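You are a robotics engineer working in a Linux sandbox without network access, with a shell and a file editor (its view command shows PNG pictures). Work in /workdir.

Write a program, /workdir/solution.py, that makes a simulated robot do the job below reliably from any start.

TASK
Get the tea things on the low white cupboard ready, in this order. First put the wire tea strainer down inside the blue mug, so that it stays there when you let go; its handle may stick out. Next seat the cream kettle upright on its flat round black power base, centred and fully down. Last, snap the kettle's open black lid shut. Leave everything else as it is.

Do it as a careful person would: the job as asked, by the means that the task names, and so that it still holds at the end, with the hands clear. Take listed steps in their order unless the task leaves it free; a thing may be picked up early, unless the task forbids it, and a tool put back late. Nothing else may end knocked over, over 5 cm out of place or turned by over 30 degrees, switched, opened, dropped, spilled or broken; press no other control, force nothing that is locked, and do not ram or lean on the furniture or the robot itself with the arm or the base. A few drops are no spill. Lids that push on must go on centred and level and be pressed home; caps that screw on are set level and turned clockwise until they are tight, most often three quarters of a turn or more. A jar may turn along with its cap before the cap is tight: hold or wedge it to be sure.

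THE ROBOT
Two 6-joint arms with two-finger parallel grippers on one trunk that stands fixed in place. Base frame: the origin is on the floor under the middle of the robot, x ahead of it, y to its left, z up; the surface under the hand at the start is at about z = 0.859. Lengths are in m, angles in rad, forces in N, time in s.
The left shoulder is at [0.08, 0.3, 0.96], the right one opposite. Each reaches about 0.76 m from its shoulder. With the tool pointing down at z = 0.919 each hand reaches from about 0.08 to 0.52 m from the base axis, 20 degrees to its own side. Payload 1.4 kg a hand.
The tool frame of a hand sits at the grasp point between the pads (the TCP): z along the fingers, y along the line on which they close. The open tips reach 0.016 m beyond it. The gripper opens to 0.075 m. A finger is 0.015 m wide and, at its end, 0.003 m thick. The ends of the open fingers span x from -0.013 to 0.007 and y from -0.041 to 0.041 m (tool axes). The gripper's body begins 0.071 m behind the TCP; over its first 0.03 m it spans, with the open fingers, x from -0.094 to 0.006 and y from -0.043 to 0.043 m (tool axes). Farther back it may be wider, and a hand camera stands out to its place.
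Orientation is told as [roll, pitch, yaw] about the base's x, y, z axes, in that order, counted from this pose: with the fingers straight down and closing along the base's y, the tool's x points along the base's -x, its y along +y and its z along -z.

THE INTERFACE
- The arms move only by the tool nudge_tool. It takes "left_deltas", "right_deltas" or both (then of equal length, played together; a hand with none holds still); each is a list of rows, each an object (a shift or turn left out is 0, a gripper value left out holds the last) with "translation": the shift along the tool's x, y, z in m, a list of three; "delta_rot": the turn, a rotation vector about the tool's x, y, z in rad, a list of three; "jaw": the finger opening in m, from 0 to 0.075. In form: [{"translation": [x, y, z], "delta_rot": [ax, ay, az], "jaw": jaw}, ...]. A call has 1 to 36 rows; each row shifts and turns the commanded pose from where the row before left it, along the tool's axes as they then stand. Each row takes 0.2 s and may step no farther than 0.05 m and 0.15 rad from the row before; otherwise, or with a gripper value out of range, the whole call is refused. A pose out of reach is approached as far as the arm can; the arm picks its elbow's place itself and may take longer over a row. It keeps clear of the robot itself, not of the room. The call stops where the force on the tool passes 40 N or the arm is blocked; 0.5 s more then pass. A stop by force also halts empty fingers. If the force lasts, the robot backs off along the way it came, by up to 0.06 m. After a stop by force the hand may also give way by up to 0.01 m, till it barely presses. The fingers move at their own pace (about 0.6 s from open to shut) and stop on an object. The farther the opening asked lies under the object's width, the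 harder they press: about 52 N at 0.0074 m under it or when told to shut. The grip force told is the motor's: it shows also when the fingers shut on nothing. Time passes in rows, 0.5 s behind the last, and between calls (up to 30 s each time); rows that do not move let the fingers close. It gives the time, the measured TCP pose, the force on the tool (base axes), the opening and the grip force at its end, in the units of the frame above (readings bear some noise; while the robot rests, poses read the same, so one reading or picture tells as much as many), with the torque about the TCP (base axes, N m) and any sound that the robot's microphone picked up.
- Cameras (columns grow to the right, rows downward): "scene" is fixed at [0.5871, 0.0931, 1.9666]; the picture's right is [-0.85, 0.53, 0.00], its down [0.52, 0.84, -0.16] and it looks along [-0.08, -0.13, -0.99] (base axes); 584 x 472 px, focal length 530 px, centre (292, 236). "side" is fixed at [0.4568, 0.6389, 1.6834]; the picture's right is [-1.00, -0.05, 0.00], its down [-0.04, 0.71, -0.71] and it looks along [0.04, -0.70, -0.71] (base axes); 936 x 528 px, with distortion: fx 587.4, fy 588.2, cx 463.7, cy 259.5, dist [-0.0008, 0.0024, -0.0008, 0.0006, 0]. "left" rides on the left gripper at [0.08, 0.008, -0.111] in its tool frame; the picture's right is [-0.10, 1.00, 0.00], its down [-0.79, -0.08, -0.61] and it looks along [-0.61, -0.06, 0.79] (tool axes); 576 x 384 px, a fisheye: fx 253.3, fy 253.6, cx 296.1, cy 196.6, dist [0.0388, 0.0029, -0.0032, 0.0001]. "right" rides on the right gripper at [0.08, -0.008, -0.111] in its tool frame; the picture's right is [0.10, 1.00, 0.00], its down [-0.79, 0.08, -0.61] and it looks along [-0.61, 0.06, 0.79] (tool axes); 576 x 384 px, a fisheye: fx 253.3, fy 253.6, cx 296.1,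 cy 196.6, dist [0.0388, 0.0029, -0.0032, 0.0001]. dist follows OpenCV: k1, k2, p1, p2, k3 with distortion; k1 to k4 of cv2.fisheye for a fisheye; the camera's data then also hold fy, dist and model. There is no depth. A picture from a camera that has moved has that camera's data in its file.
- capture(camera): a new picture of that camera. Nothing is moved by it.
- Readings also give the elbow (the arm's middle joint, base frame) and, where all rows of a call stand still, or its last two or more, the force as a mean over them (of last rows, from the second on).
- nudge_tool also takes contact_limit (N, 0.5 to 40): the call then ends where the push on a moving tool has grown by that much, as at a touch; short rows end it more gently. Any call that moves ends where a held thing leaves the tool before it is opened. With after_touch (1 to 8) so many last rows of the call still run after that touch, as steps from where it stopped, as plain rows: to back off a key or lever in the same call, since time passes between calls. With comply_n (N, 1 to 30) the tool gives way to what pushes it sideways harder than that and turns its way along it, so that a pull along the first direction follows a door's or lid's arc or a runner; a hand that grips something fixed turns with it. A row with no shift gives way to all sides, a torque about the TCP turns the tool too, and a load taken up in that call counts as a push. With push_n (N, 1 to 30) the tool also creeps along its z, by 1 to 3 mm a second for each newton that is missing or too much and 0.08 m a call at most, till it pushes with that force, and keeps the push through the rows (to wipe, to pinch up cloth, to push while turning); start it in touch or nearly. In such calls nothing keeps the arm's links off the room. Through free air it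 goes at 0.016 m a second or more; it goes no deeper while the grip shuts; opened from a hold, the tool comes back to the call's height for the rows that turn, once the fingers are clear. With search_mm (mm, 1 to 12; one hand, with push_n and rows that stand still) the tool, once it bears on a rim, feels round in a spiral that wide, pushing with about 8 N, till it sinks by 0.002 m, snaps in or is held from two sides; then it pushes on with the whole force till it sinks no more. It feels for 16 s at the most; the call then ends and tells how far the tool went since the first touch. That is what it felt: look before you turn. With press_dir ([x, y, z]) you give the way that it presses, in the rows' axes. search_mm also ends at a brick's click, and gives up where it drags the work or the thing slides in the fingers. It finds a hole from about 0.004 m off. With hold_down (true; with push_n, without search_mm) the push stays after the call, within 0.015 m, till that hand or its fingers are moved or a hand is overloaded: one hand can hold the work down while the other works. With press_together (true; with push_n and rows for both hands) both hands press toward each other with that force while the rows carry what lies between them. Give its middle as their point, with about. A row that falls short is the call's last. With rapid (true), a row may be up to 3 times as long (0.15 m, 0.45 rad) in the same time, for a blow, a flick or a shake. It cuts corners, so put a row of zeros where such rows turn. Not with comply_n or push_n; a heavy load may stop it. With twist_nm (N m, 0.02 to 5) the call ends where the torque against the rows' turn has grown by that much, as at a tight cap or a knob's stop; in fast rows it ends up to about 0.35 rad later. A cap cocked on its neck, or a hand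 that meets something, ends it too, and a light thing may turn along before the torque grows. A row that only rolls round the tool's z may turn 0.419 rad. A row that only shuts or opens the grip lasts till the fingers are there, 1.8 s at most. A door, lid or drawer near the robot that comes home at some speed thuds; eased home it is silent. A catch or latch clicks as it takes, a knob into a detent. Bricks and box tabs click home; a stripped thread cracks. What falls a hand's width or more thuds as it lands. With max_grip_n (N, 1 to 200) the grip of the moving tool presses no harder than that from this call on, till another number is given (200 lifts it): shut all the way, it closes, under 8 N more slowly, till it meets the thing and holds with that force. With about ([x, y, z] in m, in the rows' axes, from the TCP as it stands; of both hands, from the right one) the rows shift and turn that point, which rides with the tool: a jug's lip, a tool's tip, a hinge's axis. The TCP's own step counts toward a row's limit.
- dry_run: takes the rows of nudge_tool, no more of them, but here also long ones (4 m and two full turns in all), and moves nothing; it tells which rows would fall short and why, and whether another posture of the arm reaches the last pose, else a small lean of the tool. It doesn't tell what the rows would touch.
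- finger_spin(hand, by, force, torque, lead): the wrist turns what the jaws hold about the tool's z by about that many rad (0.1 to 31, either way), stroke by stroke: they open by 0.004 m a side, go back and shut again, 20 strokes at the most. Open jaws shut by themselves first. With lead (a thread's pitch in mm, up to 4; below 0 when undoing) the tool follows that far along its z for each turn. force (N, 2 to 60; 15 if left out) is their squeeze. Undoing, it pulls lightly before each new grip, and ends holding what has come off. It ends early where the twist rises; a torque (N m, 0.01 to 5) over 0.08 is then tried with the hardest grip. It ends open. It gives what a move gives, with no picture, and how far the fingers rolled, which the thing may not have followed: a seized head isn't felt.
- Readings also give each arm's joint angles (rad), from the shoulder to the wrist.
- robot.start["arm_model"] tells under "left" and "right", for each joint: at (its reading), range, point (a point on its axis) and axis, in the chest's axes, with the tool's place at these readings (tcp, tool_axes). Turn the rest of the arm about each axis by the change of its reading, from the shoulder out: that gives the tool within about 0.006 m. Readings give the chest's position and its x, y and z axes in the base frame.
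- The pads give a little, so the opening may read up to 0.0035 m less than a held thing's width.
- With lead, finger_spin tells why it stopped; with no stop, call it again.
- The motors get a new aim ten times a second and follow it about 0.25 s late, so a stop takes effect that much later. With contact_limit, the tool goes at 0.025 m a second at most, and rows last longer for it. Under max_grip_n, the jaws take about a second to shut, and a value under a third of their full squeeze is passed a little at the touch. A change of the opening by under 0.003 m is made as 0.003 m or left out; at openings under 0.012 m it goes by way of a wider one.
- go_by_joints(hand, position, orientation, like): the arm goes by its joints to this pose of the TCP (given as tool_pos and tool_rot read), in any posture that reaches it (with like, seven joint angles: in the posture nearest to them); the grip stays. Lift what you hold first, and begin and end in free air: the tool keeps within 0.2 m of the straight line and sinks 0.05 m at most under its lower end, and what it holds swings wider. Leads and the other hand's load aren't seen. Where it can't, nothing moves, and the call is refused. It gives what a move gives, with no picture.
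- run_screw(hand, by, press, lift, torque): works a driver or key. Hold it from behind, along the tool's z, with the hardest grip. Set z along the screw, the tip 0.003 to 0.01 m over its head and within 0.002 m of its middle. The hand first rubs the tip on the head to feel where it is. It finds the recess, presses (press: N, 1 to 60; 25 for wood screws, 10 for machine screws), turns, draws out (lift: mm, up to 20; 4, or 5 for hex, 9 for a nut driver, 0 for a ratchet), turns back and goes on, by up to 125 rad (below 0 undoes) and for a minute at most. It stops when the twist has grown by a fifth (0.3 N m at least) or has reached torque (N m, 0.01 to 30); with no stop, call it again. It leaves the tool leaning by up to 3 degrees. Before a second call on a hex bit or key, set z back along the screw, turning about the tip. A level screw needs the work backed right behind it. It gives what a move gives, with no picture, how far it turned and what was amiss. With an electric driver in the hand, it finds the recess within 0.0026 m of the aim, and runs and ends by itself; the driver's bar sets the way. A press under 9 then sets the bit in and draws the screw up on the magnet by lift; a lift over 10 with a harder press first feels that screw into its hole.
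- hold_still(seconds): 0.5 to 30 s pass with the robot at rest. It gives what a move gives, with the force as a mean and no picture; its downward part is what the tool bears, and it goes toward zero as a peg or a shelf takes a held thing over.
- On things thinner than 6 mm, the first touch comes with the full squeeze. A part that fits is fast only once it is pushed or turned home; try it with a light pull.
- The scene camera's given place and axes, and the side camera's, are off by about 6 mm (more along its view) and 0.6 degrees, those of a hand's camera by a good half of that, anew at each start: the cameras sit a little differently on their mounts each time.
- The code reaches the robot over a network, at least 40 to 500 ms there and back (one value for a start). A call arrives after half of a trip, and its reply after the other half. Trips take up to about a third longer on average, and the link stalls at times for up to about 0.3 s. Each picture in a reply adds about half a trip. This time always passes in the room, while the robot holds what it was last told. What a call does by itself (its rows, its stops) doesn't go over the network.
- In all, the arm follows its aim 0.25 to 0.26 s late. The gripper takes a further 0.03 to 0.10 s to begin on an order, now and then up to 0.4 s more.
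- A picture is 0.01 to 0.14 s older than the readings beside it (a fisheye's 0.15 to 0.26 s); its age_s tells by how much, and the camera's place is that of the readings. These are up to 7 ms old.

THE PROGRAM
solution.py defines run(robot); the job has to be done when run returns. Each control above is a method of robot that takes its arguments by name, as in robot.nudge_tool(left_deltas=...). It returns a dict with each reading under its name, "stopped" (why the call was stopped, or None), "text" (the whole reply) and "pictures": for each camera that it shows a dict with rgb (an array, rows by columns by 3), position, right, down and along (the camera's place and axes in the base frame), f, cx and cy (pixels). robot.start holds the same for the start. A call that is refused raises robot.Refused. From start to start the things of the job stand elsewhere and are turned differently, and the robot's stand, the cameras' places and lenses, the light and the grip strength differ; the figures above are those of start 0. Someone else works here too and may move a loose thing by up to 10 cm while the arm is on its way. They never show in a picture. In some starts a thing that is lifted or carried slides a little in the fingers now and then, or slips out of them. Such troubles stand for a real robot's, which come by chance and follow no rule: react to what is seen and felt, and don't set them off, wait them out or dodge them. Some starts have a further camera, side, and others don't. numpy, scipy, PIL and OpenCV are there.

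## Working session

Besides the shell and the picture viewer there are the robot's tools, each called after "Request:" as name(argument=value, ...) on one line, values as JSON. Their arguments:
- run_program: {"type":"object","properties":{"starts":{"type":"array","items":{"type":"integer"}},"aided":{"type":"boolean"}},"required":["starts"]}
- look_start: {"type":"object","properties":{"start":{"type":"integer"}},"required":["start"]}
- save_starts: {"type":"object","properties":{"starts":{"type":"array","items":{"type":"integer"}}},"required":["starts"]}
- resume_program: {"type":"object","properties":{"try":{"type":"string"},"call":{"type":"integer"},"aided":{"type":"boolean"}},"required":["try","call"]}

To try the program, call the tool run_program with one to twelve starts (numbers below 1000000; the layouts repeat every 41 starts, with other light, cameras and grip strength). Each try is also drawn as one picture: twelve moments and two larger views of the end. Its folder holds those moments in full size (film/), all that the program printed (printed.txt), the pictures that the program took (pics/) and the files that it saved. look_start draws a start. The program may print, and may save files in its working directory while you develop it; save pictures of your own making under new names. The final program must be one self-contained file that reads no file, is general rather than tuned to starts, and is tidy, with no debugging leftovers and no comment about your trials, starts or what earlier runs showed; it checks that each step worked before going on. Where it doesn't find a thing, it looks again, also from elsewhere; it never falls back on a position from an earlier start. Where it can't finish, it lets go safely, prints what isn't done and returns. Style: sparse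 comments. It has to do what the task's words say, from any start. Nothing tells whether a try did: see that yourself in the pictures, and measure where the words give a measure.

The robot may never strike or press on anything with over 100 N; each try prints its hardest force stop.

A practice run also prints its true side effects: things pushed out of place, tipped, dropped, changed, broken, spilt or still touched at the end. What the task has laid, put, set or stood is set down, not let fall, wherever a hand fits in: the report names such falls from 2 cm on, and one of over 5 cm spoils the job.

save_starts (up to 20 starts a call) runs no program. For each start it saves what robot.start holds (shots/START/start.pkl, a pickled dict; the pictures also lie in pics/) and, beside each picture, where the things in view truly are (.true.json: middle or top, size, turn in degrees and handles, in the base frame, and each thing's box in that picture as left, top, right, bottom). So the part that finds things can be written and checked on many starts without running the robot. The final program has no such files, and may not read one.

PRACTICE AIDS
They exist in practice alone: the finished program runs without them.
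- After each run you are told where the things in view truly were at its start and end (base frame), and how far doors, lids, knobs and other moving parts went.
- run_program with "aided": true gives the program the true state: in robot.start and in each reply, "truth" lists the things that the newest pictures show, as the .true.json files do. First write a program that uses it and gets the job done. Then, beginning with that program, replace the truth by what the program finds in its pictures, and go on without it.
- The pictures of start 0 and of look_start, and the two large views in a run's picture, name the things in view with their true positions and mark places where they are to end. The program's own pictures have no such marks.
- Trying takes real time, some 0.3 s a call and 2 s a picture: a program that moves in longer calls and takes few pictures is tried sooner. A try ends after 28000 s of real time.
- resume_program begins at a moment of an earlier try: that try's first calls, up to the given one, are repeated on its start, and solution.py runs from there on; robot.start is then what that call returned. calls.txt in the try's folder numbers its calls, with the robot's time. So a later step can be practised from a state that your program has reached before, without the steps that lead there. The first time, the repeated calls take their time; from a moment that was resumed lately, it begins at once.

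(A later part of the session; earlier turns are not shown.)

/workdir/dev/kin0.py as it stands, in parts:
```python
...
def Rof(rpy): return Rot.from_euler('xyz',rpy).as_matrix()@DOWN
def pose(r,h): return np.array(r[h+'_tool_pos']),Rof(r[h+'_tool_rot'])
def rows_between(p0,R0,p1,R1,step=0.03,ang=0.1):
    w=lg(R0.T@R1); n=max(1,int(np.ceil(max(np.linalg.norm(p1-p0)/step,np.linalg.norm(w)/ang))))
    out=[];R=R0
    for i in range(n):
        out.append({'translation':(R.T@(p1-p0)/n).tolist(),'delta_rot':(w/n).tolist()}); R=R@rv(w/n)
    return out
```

View /workdir/runs/003_start0/film.png

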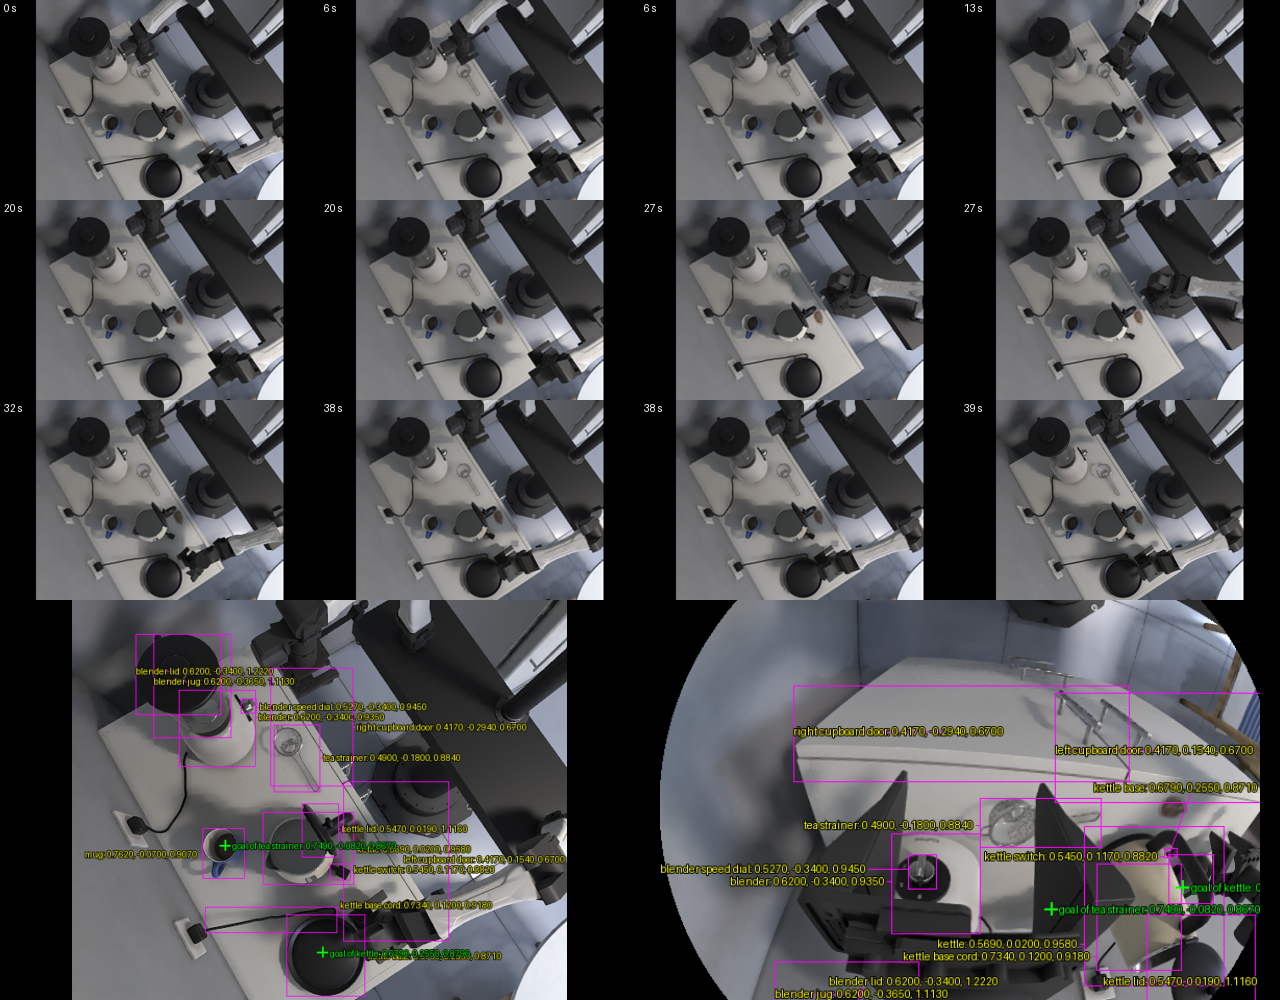

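```bash
cd /workdir; cat > dev/armprobe.py <<'E'
import pickle,numpy as np
np.set_printoptions(precision=4,suppress=True)
for s in (0,1,10,13,19):
  st=pickle.load(open(f'shots/{s}/start.pkl','rb'))
  for h in ('left','right'):
    m=st['arm_model'][h]; P=np.array(m['point']);A=np.array(m['axis']);q=np.array(m['at']);R=np.array(m['tool_axes']);t=np.array(m['tcp'])
    # W: nearest point of axes 5 and 6
    M=np.stack([A[5],-A[6]],1); k=np.linalg.lstsq(M,P[6]-P[5],rcond=None)[0]; W=P[5]+k[0]*A[5]
    u=P[3]-P[1]; f=P[4]-P[3]; d=W-P[4]
    ang=lambda v: np.arctan2(v@np.cross(A[1],[0,0,1]),v[2])
    print(s,h,'W in tool',R@(W-t),'L',np.linalg.norm([u,f,d],axis=1),'ang',ang(u)-q[1],ang(f)-q[1]-q[3],(ang(d)-q[1]-q[3]-q[4])%(2*np.pi),'yaw',np.arctan2(-A[1][0],A[1][1]),q[0], 'q5',q[5],np.arcsin(R[2]@A[1]),'q6',q[6],np.arcsin(R[1]@np.cross(A[1],d/np.linalg.norm(d))),P[0])
E
python3 dev/armprobe.py
cat > dev/handview.py <<'E'
import pickle,numpy as np,cv2,sys
sys.path.insert(0,'dev'); from kin0 import *
ims=[]
for s,cam,h in [(0,'side','right'),(5,'side','right'),(3,'side','left'),(5,'side','left'),(6,'scene','right'),(7,'scene','left')]:
    st=pickle.load(open(f'shots/{s}/start.pkl','rb')); c=st['pictures'][cam]; p,R=pose(st,h)
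    def pr(X):
        P=np.atleast_2d(X)@R.T+p-c['position']; z=P@c['along']; return np.stack([c['cx']+c['f']*(P@c['right'])/z,c['cy']+c['f']*(P@c['down'])/z],1)
    c0=pr([-0.02,0,-0.12])[0]; k=3.2; S=620
    M=np.array([[k,0,S/2-k*c0[0]],[0,k,S/2-k*c0[1]]]); im=cv2.warpAffine(c['rgb'],M,(S,S),flags=cv2.INTER_CUBIC); im=(255*(im/255.)**0.45).astype('u1')
    def box(lo,hi,col):
        V=np.array([[a,b,d] for a in(lo[0],hi[0]) for b in(lo[1],hi[1]) for d in(lo[2],hi[2])]); U=pr(V)@M[:,:2].T+M[:,2]
        for i in range(8):
            for j in (1,2,4):
                if not i&j: cv2.line(im,tuple(U[i].astype(int)),tuple(U[i|j].astype(int)),col,1)
    box([-0.094,-0.043,-0.101],[0.006,0.043,-0.071],(255,0,0))
    box([-0.013,-0.041,0.015],[0.007,0.041,0.016],(0,255,0))
    box([0.068,-0.02,-0.125],[0.095,0.02,-0.10],(255,255,0))
    box([-0.14,-0.03,-0.2],[-0.075,0.03,-0.137],(0,255,255))
    box([-0.075,-0.03,-0.27],[-0.012,0.03,-0.101],(255,0,255))
    ims.append(im)
cv2.imwrite('/tmp/m1.png',np.vstack([np.hstack(ims[:3]),np.hstack(ims[3:])])[...,::-1])
E
python3 dev/handview.py
```

```text
0 left W in tool [-0.0439  0.     -0.1663] L [0.264  0.2523 0.074 ] ang -0.00016196402920387598 -0.24035657931438803 0.0008315916323156092 yaw 0.004899960784231608 -0.00489 q5 1.57621 0.005283854586726767 q6 -0.00506 -0.005113399118220658 [ 0.06    0.3    -0.0409]
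0 right W in tool [-0.044   0.     -0.1662] L [0.264  0.2523 0.074 ] ang -5.609418045360304e-05 -0.23990462578376293 0.00017175461404095316 yaw -0.0027999926827010873 -0.00279 q5 1.56347 0.007405667692448011 q6 -0.00593 0.005887064070905125 [ 0.06   -0.3    -0.0409]
1 left W in tool [-0.0441 -0.     -0.1663] L [0.264  0.2522 0.074 ] ang 0.0001333681282744692 -0.24014468187923965 6.283046700071983 yaw -0.0055999414624347725 0.00559 q5 1.57743 0.0067151704683256 q6 -0.00436 -0.004219056734925184 [ 0.06    0.3    -0.0409]
1 right W in tool [-0.044  -0.     -0.1664] L [0.2639 0.2522 0.074 ] ang -0.000165373531076346 -0.2405352250572952 6.282583958350824 yaw 0.004899960784231608 0.00489 q5 1.56573 0.0050975720769112064 q6 -0.00384 0.003794325323111806 [ 0.06   -0.3    -0.0409]
10 left W in tool [-0.0439  0.     -0.1662] L [0.264  0.2523 0.074 ] ang 2.7285143140654e-05 -0.2398893967179203 0.0010120056790079435 yaw 0.004599967555078586 -0.00454 q5 1.57917 0.008284914778841428 q6 -0.00489 -0.004920594001332816 [ 0.06    0.3    -0.0409]
10 right W in tool [-0.0439 -0.     -0.1663] L [0.264  0.2522 0.0741] ang -2.748991523066069e-05 -0.24029758798839596 0.00021592324118602235 yaw -0.6552810350948629 -0.6552 q5 1.57184 -0.0011207102346003938 q6 -0.65397 0.6539697292178419 [ 0.06   -0.3    -0.0409]
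13 left W in tool [-0.0439 -0.     -0.1663] L [0.2639 0.2523 0.074 ] ang 5.249987607813811e-06 -0.2401066857403591 0.00018949534990397865 yaw -0.006799895192241104 0.00681 q5 1.57115 0.0003755200088256763 q6 -0.00489 -0.004999191593841557 [ 0.06    0.3    -0.0409]
13 right W in tool [-0.044   0.     -0.1663] L [0.264  0.2523 0.074 ] ang -3.7474316347763104e-05 -0.2405318671915715 0.00032916309376651576 yaw -0.7288680472821448 -0.72885 q5 1.57394 -0.003180625362731868 q6 -0.72658 0.7266260080471008 [ 0.06   -0.3    -0.0409]
19 left W in tool [-0.0441 -0.     -0.1664] L [0.264  0.2522 0.074 ] ang -1.2501603981529552e-05 -0.24036836683872398 6.282175336412203 yaw -0.002299995944346206 0.00227 q5 1.57795 0.00717108146128003 q6 -0.00436 -0.004417658243759317 [ 0.06    0.3    -0.0409]
19 right W in tool [-0.044   0.     -0.1663] L [0.264  0.2522 0.074 ] ang 2.9487049371862417e-05 -0.24020214797998118 0.0002898237498858425 yaw -0.00429997349796068 -0.00436 q5 1.56399 0.006712520408599147 q6 -0.00593 0.0058821044456175645 [ 0.06   -0.3    -0.0409]
```

View /tmp/m1.png

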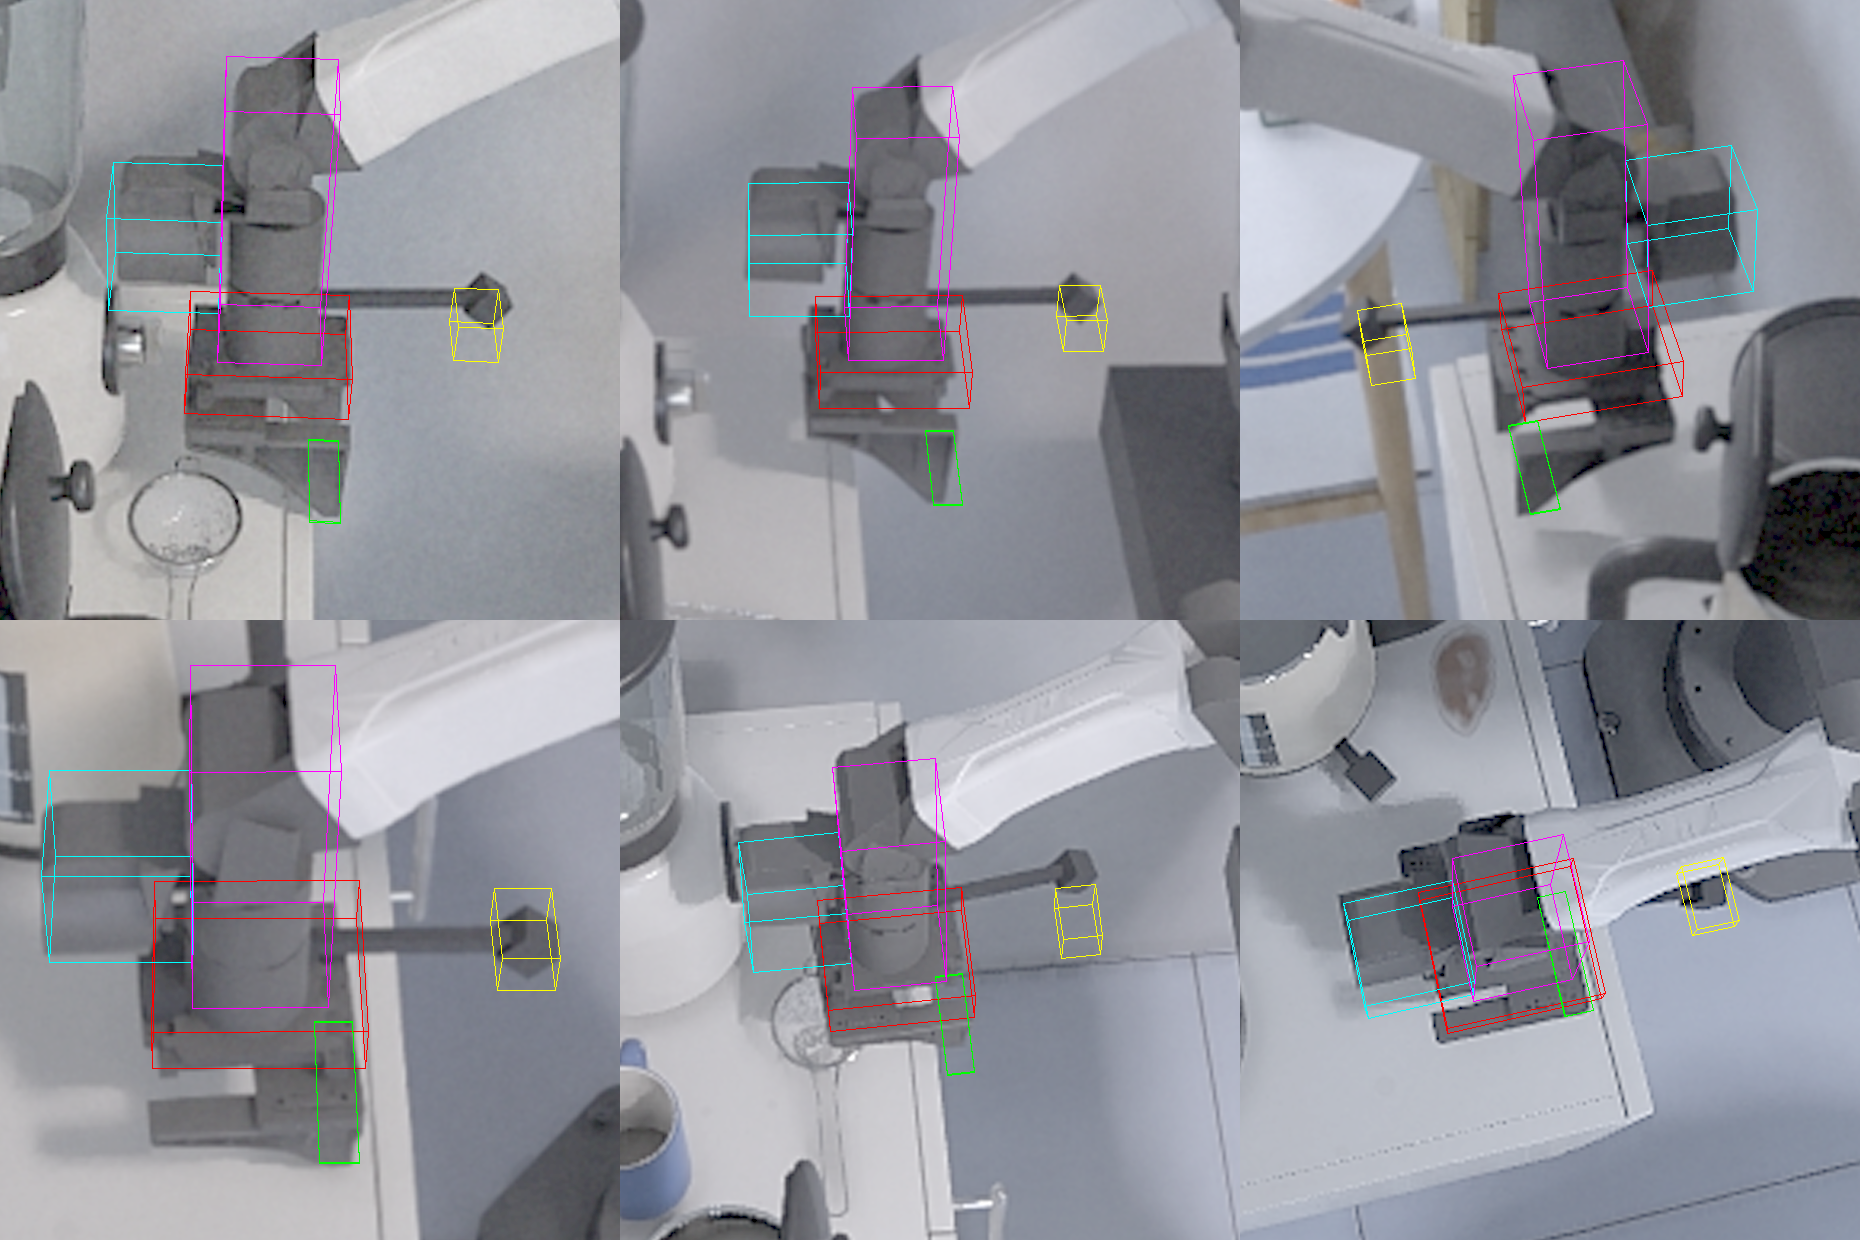

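```bash
cd /workdir; cat > src/a_kin.py <<'E'
import cv2
import numpy as np
from scipy.spatial.transform import Rotation

TABLE = 0.86
UP = np.array([0.0, 0.0, 1.0])
SIDE = {"left": 1, "right": -1}

# ---------------------------------------------------------------- geometry


def unit(v):
    v = np.asarray(v, float)
    return v / np.maximum(np.linalg.norm(v, axis=-1, keepdims=True), 1e-9)


def turn(vector):
    return Rotation.from_rotvec(vector).as_matrix()


def turn_of(matrix):
    return Rotation.from_matrix(matrix).as_rotvec()


def heading(angle):
    angle = np.asarray(angle, float)
    return np.stack([np.cos(angle), np.sin(angle), 0 * angle], -1)


def wrap(angle):
    return (angle + np.pi) % (2 * np.pi) - np.pi


def pose(position, axes):
    position, axes = np.asarray(position, float), np.asarray(axes, float)
    T = np.zeros(np.broadcast_shapes(position.shape[:-1], axes.shape[:-2]) + (4, 4))
    T[..., :3, :3], T[..., :3, 3], T[..., 3, 3] = axes, position, 1
    return T


def place(T, points):
    return np.asarray(points, float) @ np.swapaxes(T[..., :3, :3], -1, -2) + T[..., None, :3, 3]


def spot(T, point):
    return T[..., :3, :3] @ np.asarray(point, float) + T[..., :3, 3]


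def shifted(T, vector):
    return pose(T[..., :3, 3] + vector, T[..., :3, :3])


def standing(x, y, yaw=0.0):
    return pose([x, y, TABLE], turn(UP * yaw))


def tool_axes(yaw, dip, roll=0.0):
    """Fingers point along the heading yaw, dip below level; with no roll the camera hangs below."""
    yaw, dip, roll = np.broadcast_arrays(yaw, dip, roll)
    c, s = np.cos(dip)[..., None], np.sin(dip)[..., None]
    z = heading(yaw) * c - UP * s
    x = -heading(yaw) * s - UP * c
    x = x * np.cos(roll)[..., None] + np.cross(z, x) * np.sin(roll)[..., None]
    return np.stack([x, np.cross(z, x), z], -1)


def between(A, B, step=0.03, angle=0.1):
    """Poses on the straight way from A (left out) to B."""
    w, d = turn_of(A[:3, :3].T @ B[:3, :3]), B[:3, 3] - A[:3, 3]
    n = max(1, int(np.ceil(max(np.linalg.norm(d) / step, np.linalg.norm(w) / angle))))
    k = np.arange(1, n + 1)[:, None] / n
    return pose(A[:3, 3] + k * d, A[:3, :3] @ turn(k * w))


# ---------------------------------------------------------------- arm kinematics

UPPER, FORE, WRIST, ELBOW_KINK = 0.264, 0.2523, 0.074, 0.24
WRIST_IN_TOOL = np.array([-0.044, 0.0, -0.1663])
Q_LOW = np.array([-2.0, -1.53, 0.40, -1.535, -1.535, -2.059])
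Q_HIGH = np.array([2.0, 2.05, 3.05, 1.535, 1.535, 2.059])


def arm_root(hand):
    return np.array([0.06, 0.3 * SIDE[hand], 0.96])


def forward(hand, q):
    """Tool pose, and shoulder, elbow, wrist pitch joint, wrist centre and wrist motor direction."""
    q = np.moveaxis(np.asarray(q, float), -1, 0)
    out, across = heading(q[0]), heading(q[0] + np.pi / 2)

    def ray(a):
        return out * np.sin(a)[..., None] + UP * np.cos(a)[..., None]

    pitch = q[1] + q[2] + q[3]
    shoulder = arm_root(hand) + 0.02 * out
    elbow = shoulder + UPPER * ray(q[1])
    knuckle = elbow + FORE * ray(q[1] + q[2] - ELBOW_KINK)
    wrist = knuckle + WRIST * ray(pitch)
    z = ray(pitch) * np.cos(q[4])[..., None] + across * np.sin(q[4])[..., None]
    x0 = ray(pitch + np.pi / 2)
    x = x0 * np.cos(q[5])[..., None] + np.cross(z, x0) * np.sin(q[5])[..., None]
    axes = np.stack([x, np.cross(z, x), z], -1)
    return pose(wrist - axes @ WRIST_IN_TOOL, axes), (shoulder, elbow, knuckle, wrist, -x0)


def inverse(hand, T):
    """Joint angles and their least distance from a limit (below 0: out of reach)."""
    x, z = T[..., :3, 0], T[..., :3, 2]
    w = spot(T, WRIST_IN_TOOL) - arm_root(hand)
    yaw = np.arctan2(w[..., 1], w[..., 0])
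    out = heading(yaw)
    pitch = np.arctan2((z * out).sum(-1), z[..., 2]) % (2 * np.pi)
    swing = np.arcsin(np.clip((z * heading(yaw + np.pi / 2)).sum(-1), -1, 1))
    x0 = out * np.cos(pitch)[..., None] - UP * np.sin(pitch)[..., None]
    roll = np.arctan2((np.cross(x0, x) * z).sum(-1), (x0 * x).sum(-1))
    r = np.hypot(w[..., 0], w[..., 1]) - 0.02 - WRIST * np.sin(pitch)
    h = w[..., 2] - WRIST * np.cos(pitch)
    bend = np.arccos(np.clip((r * r + h * h - UPPER**2 - FORE**2) / (2 * UPPER * FORE), -1, 1))
    lift = np.arctan2(r, h) - np.arctan2(FORE * np.sin(bend), UPPER + FORE * np.cos(bend))
    q = np.stack([yaw, lift, bend + ELBOW_KINK, pitch - lift - bend - ELBOW_KINK, swing, roll], -1)
    return q, np.minimum(q - Q_LOW, Q_HIGH - q).min(-1)


def read_pose(reply, hand):
    axes = Rotation.from_euler("xyz", reply[hand + "_tool_rot"]).as_matrix() @ np.diag([-1.0, 1, -1])
    return pose(reply[hand + "_tool_pos"], axes)


def rows_along(start, path):
    rows = []
    for A, B in zip([start, *path[:-1]], path):
        step = np.linalg.inv(A) @ B
        rows.append({"translation": step[:3, 3].tolist(), "delta_rot": turn_of(step[:3, :3]).tolist()})
    return rows


E
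cat > dev/common.py <<'E'
import json,glob,pickle,os
import numpy as np
np.set_printoptions(precision=4,suppress=True,linewidth=200)
def load_start(s): return pickle.load(open(f'/workdir/shots/{s}/start.pkl','rb'))
def things_to_truth(things):
    T={}
    for t in things: T.setdefault(t['name']+('_top' if 'top' in t else ''),t)
    o={}
    d=lambda a: np.array([np.cos(a),np.sin(a)])
    if 'kettle' in T:
        y=np.radians(T['kettle']['yaw']); c=np.array(T['kettle']['centre'][:2]); o['kettle']=np.r_[c-0.0315*d(y),y]
    if 'mug' in T:
        y=np.radians(T['mug']['yaw']); o['mug']=np.r_[np.array(T['mug']['centre'][:2])-0.0185*d(y),y]
    if 'mug_top' in T: o['mug']=np.r_[T['mug_top']['top'][:2],np.radians(T['mug_top']['yaw'])]
    if 'kettle base' in T: o['base']=np.r_[T['kettle base']['centre'][:2],np.radians(T['kettle base']['yaw'])]
    if 'tea strainer' in T:
        y=np.radians(T['tea strainer']['yaw']); o['strainer']=np.r_[np.array(T['tea strainer']['centre'][:2]),y]
    if 'blender' in T: o['blender']=np.r_[T['blender']['centre'][:2],0]
    return o,T
def truth(s):
    th=[]
    for f in sorted(glob.glob(f'/workdir/shots/{s}/pics/*.true.json')): th+=json.load(open(f))['things']
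    return things_to_truth(th)[0]
E
cat > /tmp/t.py <<'E'
import sys; sys.path[:0]=['dev','src']
from common import *; from a_kin import *
log=pickle.load(open('runs/003_start0/log.pkl','rb'))
for r in log[::3]:
  for h in ('left','right'):
    T=read_pose(r,h); q,m=inverse(h,T); j=np.array(r[h+'_joint angles'])[[0,1,3,4,5,6]]; s=SIDE[h]
    j=j*[-s,1,1,1,s,-s]-[0,0,0,0,s*np.pi/2,0]
    print(h,q-j,round(m,2),np.abs(forward(h,q)[0]-T).max().round(6))
E
python3 /tmp/t.py
```

```text
left [ 0.0002 -0.0006  0.0003 -0.0001 -0.0001  0.0002] 0.01 0.0
right [ 0.0001  0.0006 -0.0004  0.0014  0.0002 -0.0019] 0.49 0.0
left [ 0.0002 -0.002   0.001  -0.0015 -0.0001  0.0002] 0.01 0.0
right [ 0.0001  0.0006 -0.0004  0.0014  0.0002 -0.0019] 0.49 0.0
left [-0.0001 -0.0001  0.001  -0.0003 -0.0001 -0.0001] 0.01 0.0
right [ 0.0008 -0.0019  0.0023 -0.0016 -0.0002  0.0006] 0.81 0.0
left [-0.0001  0.0006 -0.0001  0.0011 -0.0001 -0.0001] 0.0 0.0
right [-0.0003  0.0001  0.0006  0.0001  0.0011 -0.0005] 1.16 0.0
left [-0.0003  0.0002 -0.0006  0.0001 -0.0017 -0.0001] 0.6 0.0
right [-0.0006 -0.0002 -0.0001 -0.0012 -0.0009  0.0014] 0.01 0.0
left [-0.0003  0.0003 -0.0001 -0.0016  0.0003 -0.0003] 1.01 0.0
right [ 0.0011 -0.0007 -0.0011 -0.0007 -0.0009  0.0011] 0.01 0.0
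left [-0.0004  0.0001  0.0019 -0.0019  0.0006  0.0004] 1.06 0.0
right [ 0.0008  0.0003 -0.0007 -0.      0.0011  0.0008] 0.01 0.0
left [ 0.0004 -0.0017  0.0011  0.     -0.0004 -0.0005] 0.72 0.0
right [-0.0014 -0.0001 -0.0012 -0.0002  0.0001  0.0006] 0.01 0.0
```

```bash
cd /workdir; cat > src/b_world.py <<'E'
# ---------------------------------------------------------------- keeping clear


def _hand_balls():
    balls = [(0.0, 0.0, -0.12, 0.010), (0.03, 0.0, -0.12, 0.010), (0.055, 0.0, -0.12, 0.010), (0.087, 0.0, -0.12, 0.022)]
    balls += [(x, y, -0.086, 0.019) for x in (-0.078, -0.044, -0.01) for y in (-0.028, 0.0, 0.028)]
    balls += [(-0.044, 0.0, z, 0.033) for z in (-0.115, -0.14, -0.166)]
    return np.array(balls)


HAND_BALLS = _hand_balls()
FINGER_BALLS = np.array([(-0.002, 0.002, 0.011, 0.005), (-0.004, 0.003, -0.002, 0.008), (-0.008, 0.006, -0.018, 0.011),
                         (-0.005, 0.009, -0.036, 0.012), (-0.022, 0.006, -0.036, 0.011), (-0.008, 0.012, -0.056, 0.015),
                         (-0.036, 0.01, -0.056, 0.013), (-0.06, 0.006, -0.061, 0.010), (-0.083, 0.006, -0.064, 0.010)])


def robot_balls(hand, q, jaw, load=None):
    """Centres and radii of balls round the arm, then the fingers, then what is carried."""
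    T, (shoulder, elbow, knuckle, wrist, motor) = forward(hand, q)
    arm = [(shoulder + (elbow - shoulder) * k, 0.04) for k in (0.5, 0.75, 1)]
    arm += [(elbow + (knuckle - elbow) * k, 0.045) for k in (0.17, 0.34, 0.5, 0.67, 0.84, 1)]
    arm += [((knuckle + wrist) / 2, 0.038), (wrist + 0.04 * motor, 0.037), (wrist + 0.07 * motor, 0.038)]
    finger = FINGER_BALLS + [0, jaw / 2, 0, 0]
    tool = np.vstack([HAND_BALLS, finger, finger * [1, -1, 1, 1]] + ([] if load is None else [load]))
    centres = np.concatenate([np.stack([c for c, _ in arm], -2), place(T, tool[:, :3])], -2)
    return centres, np.r_[[r for _, r in arm], tool[:, 3]]


FIRST_FINGER_BALL = 12 + len(HAND_BALLS)


def from_can(p, radius, low, high, at=(0.0, 0.0)):
    side = np.hypot(p[..., 0] - at[0], p[..., 1] - at[1]) - radius
    over = np.maximum(p[..., 2] - high, low - p[..., 2])
    return np.hypot(np.maximum(side, 0), np.maximum(over, 0)) + np.minimum(np.maximum(side, over), 0)


def from_bar(p, a, b, radius):
    a, d = np.asarray(a, float), np.subtract(b, a)
    k = np.clip((p - a) @ d / (d @ d), 0, 1)
    return np.linalg.norm(p - a - k[..., None] * d, axis=-1) - radius


def from_part(name, p):
    """Distance of points, given in a thing's own frame, from one of its parts."""
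    if name == "kettle":
        body = from_can(p, np.interp(p[..., 2], [0.05, 0.2], [0.079, 0.064]), 0, 0.2)
        spout = from_bar(p, (-0.05, 0, 0.17), (-0.07, 0, 0.19), 0.012)
        return np.minimum(np.minimum(body, spout), from_bar(p, (0.035, -0.06, 0.024), (0.058, -0.1, 0.024), 0.016))
    if name == "kettle handle":
        corners = [(0.06, 0, 0.176), (0.122, 0, 0.172), (0.126, 0, 0.056), (0.07, 0, 0.05)]
        return np.min([from_bar(p, a, b, 0.013) for a, b in zip(corners, corners[1:])], 0)
    if name == "kettle lid":
        disc = from_can(p[..., [1, 2, 0]], 0.064, 0.043, 0.07, (0.0, 0.26))
        return np.minimum(disc, from_bar(p, (0.06, 0, 0.263), (0.078, 0, 0.265), 0.013))
    if name == "mug":
        return np.minimum(from_can(p, 0.04, 0, 0.095), from_bar(p, (0.062, 0, 0.035), (0.062, 0, 0.065), 0.016))
    if name == "base":
        return from_can(p, 0.09, 0, 0.026)
    if name == "blender":
        body = np.minimum(from_can(p, 0.086, 0, 0.14), from_can(p, 0.075, 0, 0.385))
        dial = from_bar(p, (-0.07, 0, 0.085), (-0.082, 0, 0.085), 0.026)
        return np.minimum(np.minimum(body, dial), from_bar(p, (0, -0.105, 0.23), (0, -0.105, 0.33), 0.02))
    raise KeyError(name)


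class Room:
    """What the arms have to keep clear of; the poses of things are in the base frame."""

    def __init__(self):
        self.things = {}
        self.wall = 0.9
        self.lid_open = True
        self.extra = []

    def distance(self, p, skip=()):
        gaps = [self.wall - p[..., 0], from_can(p, 0.04, 0, 2.0),
                np.hypot(np.maximum(p[..., 0] - 0.17, 0), np.maximum(p[..., 2] - 0.9, 0))]
        if "table" not in skip:
            gaps.append(p[..., 2] - TABLE)
        for name in ("kettle", "kettle handle", "kettle lid", "mug", "base", "blender"):
            T = self.things.get(name.split()[0])
            if T is not None and name not in skip and (self.lid_open or name != "kettle lid"):
                gaps.append(from_part(name, (p - T[:3, 3]) @ T[:3, :3]))
        gaps += [from_bar(p, *bar) for bar in self.extra]
        return np.min(gaps, 0)

    def clearance(self, hand, q, jaw, load=None, touch=(), skip=()):
        """Least gap round the arm; fingers and load may meet the parts in touch, everything those in skip."""
        centres, radii = robot_balls(hand, q, jaw, load)
        n = FIRST_FINGER_BALL
        arm = self.distance(centres[..., :n, :], skip) - radii[:n]
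        tips = self.distance(centres[..., n:, :], (*skip, *touch)) - radii[n:]
        return np.minimum(arm.min(-1), tips.min(-1))


def joint_line(a, b, step=0.04):
    n = max(1, int(np.ceil(np.abs(b - a).max() / step)))
    return a + (b - a) * np.arange(1, n + 1)[:, None] / n


def find_way(gap, start, goal, rng, want=0.03):
    """Joint path with the best blend of shortness and room; gap(q) tells the room at each posture."""
    ends = gap(np.stack([start, goal]))

    def rate(stops):
        path = np.vstack([joint_line(a, b) for a, b in zip([start, *stops], [*stops, goal])])
        away = np.stack([np.abs(path - start).max(1), np.abs(path - goal).max(1)], 1)
        need = np.minimum(want, (np.minimum(ends, want) - 0.003 + 0.05 * away).min(1))
        short = np.maximum(need - gap(path), 0).max()
        return 0.04 * len(path) + 400 * short, short, path

    best, stops = rate([]), []
    for attempt in range(700):
        if best[1] == 0 and (not stops or attempt > 120):
            break
        if stops and attempt % 3:
            trial = [s + rng.normal(0, rng.choice([0.05, 0.2]), 6) for s in stops]
        else:
            shares = np.sort(rng.uniform(0.1, 0.9, rng.integers(1, 3)))
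            trial = [start + k * (goal - start) + rng.normal(0, 0.4, 6) for k in shares]
        trial = [np.clip(s, Q_LOW + 0.08, Q_HIGH - 0.08) for s in trial]
        rated = rate(trial)
        if rated[0] < best[0]:
            best, stops = rated, trial
    return best[2] if best[1] < 0.4 * want else None


E
cat > dev/exp1.py <<'E'
import pickle,sys,time
sys.path.insert(0,'/workdir/dev')
from common import things_to_truth
def run(robot):
    tr,_=things_to_truth(robot.start['truth'])
    room=Room(); rng=np.random.default_rng(1)
    for k in ('kettle','mug','base','blender'): room.things[k]=standing(*tr[k])
    room.wall=tr['blender'][0]+0.27
    cmd={h:read_pose(robot.start,h) for h in SIDE}; log=[]
    def go(h,T,shot=True):
        q,m=inverse(h,T)
        if m<0.08 or room.clearance(h,q,0.075)<0.025: return False
        path=find_way(lambda q:room.clearance(h,q,0.075),inverse(h,cmd[h])[0],q,rng,0.04)
        if path is None: return False
        P=forward(h,path[1::2] if len(path)%2==0 else path[::2])[0]
        full=[]
        for A,B in zip([cmd[h],*P[:-1]],P): full+=list(between(A,B,0.045,0.14))
        rows=rows_along(cmd[h],full)
        for i in range(0,len(rows),36): r=robot.nudge_tool(**{h+'_deltas':rows[i:i+36]})
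        if 'reach' in r['text'] or r['stopped']: print(r['text'])
        cmd[h]=T
        if shot:
            c=robot.capture(camera=h)['pictures'][h]; r.pop('truth',0)
            log.append(dict(hand=h,cmd=T,reply=r,pic=c,before=forward(h,path[-min(3,len(path))])[0]))
        return True
    home={h:pose([0.3,0.42*SIDE[h],1.12],tool_axes(0.3*SIDE[h],0.9)) for h in SIDE}
    for h in SIDE: print(go(h,home[h]))
    sc={c:robot.capture(camera=c)['pictures'][c] for c in robot.start['pictures'] if c in('scene','side')}
    for h,names in (('right',['strainer','mug','kettle']),('left',['kettle','base'])):
        for n in names:
            k=0
            for i in range(3000):
                aim=np.r_[tr[n][:2],{'kettle':0.97,'mug':0.92}.get(n,0.88)]
                R=tool_axes(rng.uniform(-1.2,1.2),rng.uniform(0.4,1.4),rng.normal(0,0.4))
                d=rng.uniform(0.04,0.14)+(0.12 if n=='kettle' else 0.03)
                if go(h,pose(aim-d*R@[-0.2,0,0.98],R)): k+=1
                if k>=5: break
        go(h,home[h],False)
    pickle.dump(dict(log=log,truth=tr,fixed=sc),open('log.pkl','wb'))
E
cat src/a_kin.py src/b_world.py dev/exp1.py > solution.py; python3 - <<'E'
import json
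for s in (0,1,2,3,9):
  for t in json.load(open(f'/workdir/shots/{s}/pics/000_scene.true.json'))['things']:
    if t['name'] in('blender','blender cord'): print(s,t.get('corners',t['centre']))
E
```

```text
0 [0.62, -0.34, 0.935]
0 [[0.869, -0.197, 0.926], [0.869, -0.196, 0.904], [0.718, -0.34, 0.88], [0.718, -0.34, 0.88]]
1 [0.52, -0.34, 0.935]
1 [[0.769, -0.197, 0.926], [0.769, -0.196, 0.904], [0.618, -0.34, 0.88], [0.618, -0.34, 0.88]]
2 [0.57, -0.34, 0.935]
3 [0.57, -0.29, 0.935]
9 [0.52, -0.29, 0.935]
9 [[0.769, -0.147, 0.926], [0.769, -0.146, 0.904], [0.618, -0.29, 0.88], [0.618, -0.29, 0.88]]
```

Request:
run_program(starts=[2,3], aided=true)

```text
start 2: the program ran to its end; ended at 108 s after 58 calls; force stops 0; side effects: none; picture: runs/004_start2/film.png
truly, at the start (base frame, m): tea strainer middle [0.454, -0.141, 0.884], turned 173.0 degrees; mug top [0.622, -0.15, 0.867], turned 2.0 degrees; kettle middle [0.519, 0.02, 0.958], turned -180.0 degrees; kettle base top [0.716, 0.159, 0.877], turned -14.0 degrees; kettle lid middle [0.497, 0.019, 1.116], turned to 81.9 degrees (shut 0.0, open 82.0); blender speed dial middle [0.477, -0.34, 0.945], turned to 0.0 degrees (shut 0.0, open 120.0); kettle switch middle [0.495, 0.117, 0.882], turned to -0.0 degrees (shut 0.0, open 14.0); right cupboard door middle [0.367, -0.294, 0.67], turned to 0.0 degrees (shut 0.0, open 108.0); left cupboard door middle [0.367, 0.154, 0.67], turned to 0.0 degrees (shut 0.0, open 108.0); blender middle [0.57, -0.34, 0.935], turned -90.0 degrees; blender jug middle [0.57, -0.365, 1.113], turned -90.0 degrees; kettle base middle [0.716, 0.159, 0.871], turned -14.0 degrees; mug middle [0.64, -0.149, 0.907], turned 2.0 degrees; blender lid middle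 [0.57, -0.34, 1.222], turned -90.0 degrees; kettle base cord middle [0.812, 0.154, 0.897]
truly, at the end (base frame, m): tea strainer middle [0.454, -0.141, 0.884], turned 173.0 degrees; mug top [0.622, -0.15, 0.867], turned 2.0 degrees; kettle middle [0.519, 0.02, 0.958], turned -180.0 degrees; kettle base top [0.716, 0.159, 0.877], turned -14.0 degrees; kettle lid middle [0.497, 0.019, 1.116], turned to 81.9 degrees (shut 0.0, open 82.0); blender speed dial middle [0.477, -0.34, 0.945], turned to 0.0 degrees (shut 0.0, open 120.0); blender jug middle [0.57, -0.365, 1.113], turned -90.0 degrees; blender lid middle [0.57, -0.34, 1.222], turned -90.0 degrees; blender middle [0.57, -0.34, 0.935], turned -90.0 degrees; kettle switch middle [0.495, 0.117, 0.882], turned to -0.0 degrees (shut 0.0, open 14.0)
truly, parts that move: kettle lid turns from 0 (shut) to 82 (open) degrees: 81.9 at the start, 81.9 to 81.9 on the way, 81.9 at the end; blender speed dial turns from 0 (shut) to 120 (open) degrees: 0 at the start, 0 to 0 on the way, 0 at the end; kettle switch turns from 0 (shut) to 14 (open) degrees: -0 at the start, -0 to -0 on the way, -0 at the end; right cupboard door turns from 0 (shut) to 108 (open) degrees: 0 at the start, 0 to 0 on the way, 0 at the end; left cupboard door turns from 0 (shut) to 108 (open) degrees: 0 at the start, 0 to 0 on the way, 0 at the end
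True
True

start 3: the program ran to its end; ended at 130 s after 58 calls; force stops 0; side effects: none; picture: runs/004_start3/film.png
truly, at the start (base frame, m): tea strainer middle [0.422, -0.2, 0.884], turned -85.0 degrees; mug top [0.603, -0.118, 0.867], turned -180.0 degrees; kettle middle [0.501, 0.049, 0.958], turned 164.0 degrees; kettle base top [0.641, 0.319, 0.877], turned -73.0 degrees; kettle lid middle [0.48, 0.054, 1.116], turned to 81.9 degrees (shut 0.0, open 82.0); blender speed dial middle [0.477, -0.29, 0.945], turned to 0.0 degrees (shut 0.0, open 120.0); kettle switch middle [0.504, 0.148, 0.882], turned to -0.0 degrees (shut 0.0, open 14.0); right cupboard door middle [0.367, -0.244, 0.67], turned to 0.0 degrees (shut 0.0, open 108.0); left cupboard door middle [0.367, 0.204, 0.67], turned to 0.0 degrees (shut 0.0, open 108.0); kettle base middle [0.641, 0.319, 0.871], turned -73.0 degrees; blender middle [0.57, -0.29, 0.935], turned -90.0 degrees; blender jug middle [0.57, -0.315, 1.113], turned -90.0 degrees; mug middle [0.585, -0.118, 0.907], turned -180.0 degrees; kettle base cord middle [0.794, 0.212, 0.896]; blender lid middle [0.57, -0.29, 1.222], turned -90.0 degrees
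truly, at the end (base frame, m): tea strainer middle [0.422, -0.2, 0.884], turned -85.0 degrees; mug top [0.603, -0.118, 0.867], turned -180.0 degrees; kettle middle [0.501, 0.049, 0.958], turned 164.0 degrees; kettle base top [0.641, 0.319, 0.877], turned -73.0 degrees; kettle lid middle [0.48, 0.054, 1.116], turned to 81.9 degrees (shut 0.0, open 82.0); blender speed dial middle [0.477, -0.29, 0.945], turned to 0.0 degrees (shut 0.0, open 120.0); blender jug middle [0.57, -0.315, 1.113], turned -90.0 degrees; blender lid middle [0.57, -0.29, 1.222], turned -90.0 degrees; blender middle [0.57, -0.29, 0.935], turned -90.0 degrees; kettle switch middle [0.504, 0.148, 0.882], turned to -0.0 degrees (shut 0.0, open 14.0); kettle base middle [0.641, 0.319, 0.871], turned -73.0 degrees
truly, parts that move: kettle lid turns from 0 (shut) to 82 (open) degrees: 81.9 at the start, 81.9 to 81.9 on the way, 81.9 at the end; blender speed dial turns from 0 (shut) to 120 (open) degrees: 0 at the start, 0 to 0 on the way, 0 at the end; kettle switch turns from 0 (shut) to 14 (open) degrees: -0 at the start, -0 to -0 on the way, -0 at the end; right cupboard door turns from 0 (shut) to 108 (open) degrees: 0 at the start, 0 to 0 on the way, 0 at the end; left cupboard door turns from 0 (shut) to 108 (open) degrees: 0 at the start, 0 to 0 on the way, 0 at the end; blender drive turns from 0 (shut) to 180 (open) degrees: 0 at the start, 0 to 0 on the way, 0 at the end
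True
True
```

```bash
cd /workdir; cat > /tmp/t.py <<'E'
import sys; sys.path[:0]=['dev','src']
from common import *; from a_kin import *
L=pickle.load(open('runs/004_start3/log.pkl','rb'))['log']
ims=[]
for i,e in enumerate(L):
    h=e['hand'];T=read_pose(e['reply'],h); q=inverse(h,T)[0]; qc=inverse(h,e['cmd'])[0]; qb=inverse(h,e['before'])[0]
    if i<14: print(i,h,np.round((q-qc)*1e3).astype(int),np.sign(qc-qb).astype(int),np.round((T-e['cmd'])[:3,3]*1e3,1))
    im=(255*(e['pic']['rgb']/255.)**0.7).astype('u1')[::-1,::-1].copy(); cv2.putText(im,str(i),(5,25),0,0.8,(255,255,0),2); ims.append(im)
sel=[2,3,4,7,8,9,17,18,19,22,23,24]
cv2.imwrite('/tmp/m1.png',np.vstack([np.hstack([ims[k] for k in sel[i:i+3]]) for i in range(0,12,3)])[...,::-1])
E
python3 /tmp/t.py
```

```text
0 left [-3  4 -1 -3  2 -2] [ 1 -1 -1  1 -1  1] [ 1.5  0.2 -0.5]
1 right [ 11   0  18 -16 -16  13] [-1 -1 -1  1  1 -1] [ 1.9 -0.1 -4.4]
2 right [ 0 -5  9 -8  6 -9] [ 1  1 -1  1 -1  1] [-0.5  0.5 -0.7]
3 right [-3 11 -9  7  8 -6] [ 1 -1  1 -1 -1  1] [ 0.4  0.5 -1.3]
4 right [ 4 -8 11 -7 -9  8] [-1  1 -1  1  1 -1] [-1.1 -0.3 -0.5]
5 right [ 3 -9 -7  9 10 -5] [-1  1  1 -1 -1  1] [-1.5  2.   3.7]
6 right [ 5 -7 -3  3 -7  6] [-1  1  1 -1  1 -1] [-0.1  0.5  2.8]
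7 right [ 6 -9 10 -8  5 -6] [-1  1 -1  1 -1  1] [-2.3  2.9  1.3]
8 right [ 0 11 -5  6  4 -5] [ 1 -1  1 -1 -1  1] [-0.   0.4 -4.2]
9 right [ -2 -11  16 -12   5   8] [ 1  1 -1  1 -1 -1] [-0.9 -0.3  0.1]
10 right [  7 -10  12  11  -1   9] [-1  1 -1 -1 -1 -1] [-5.9  1.2 -1.2]
11 right [  6 -12   2   4  -9  -6] [-1  1  1 -1  1  1] [-2.2  0.   4.2]
12 right [  0   6 -11  14   4  -8] [ 1 -1  1 -1 -1  1] [ 0.1  0.2 -0.4]
13 right [ 4 -5  0  2 -9  8] [-1  1 -1  1  1 -1] [-1.4  0.1  1.9]
```

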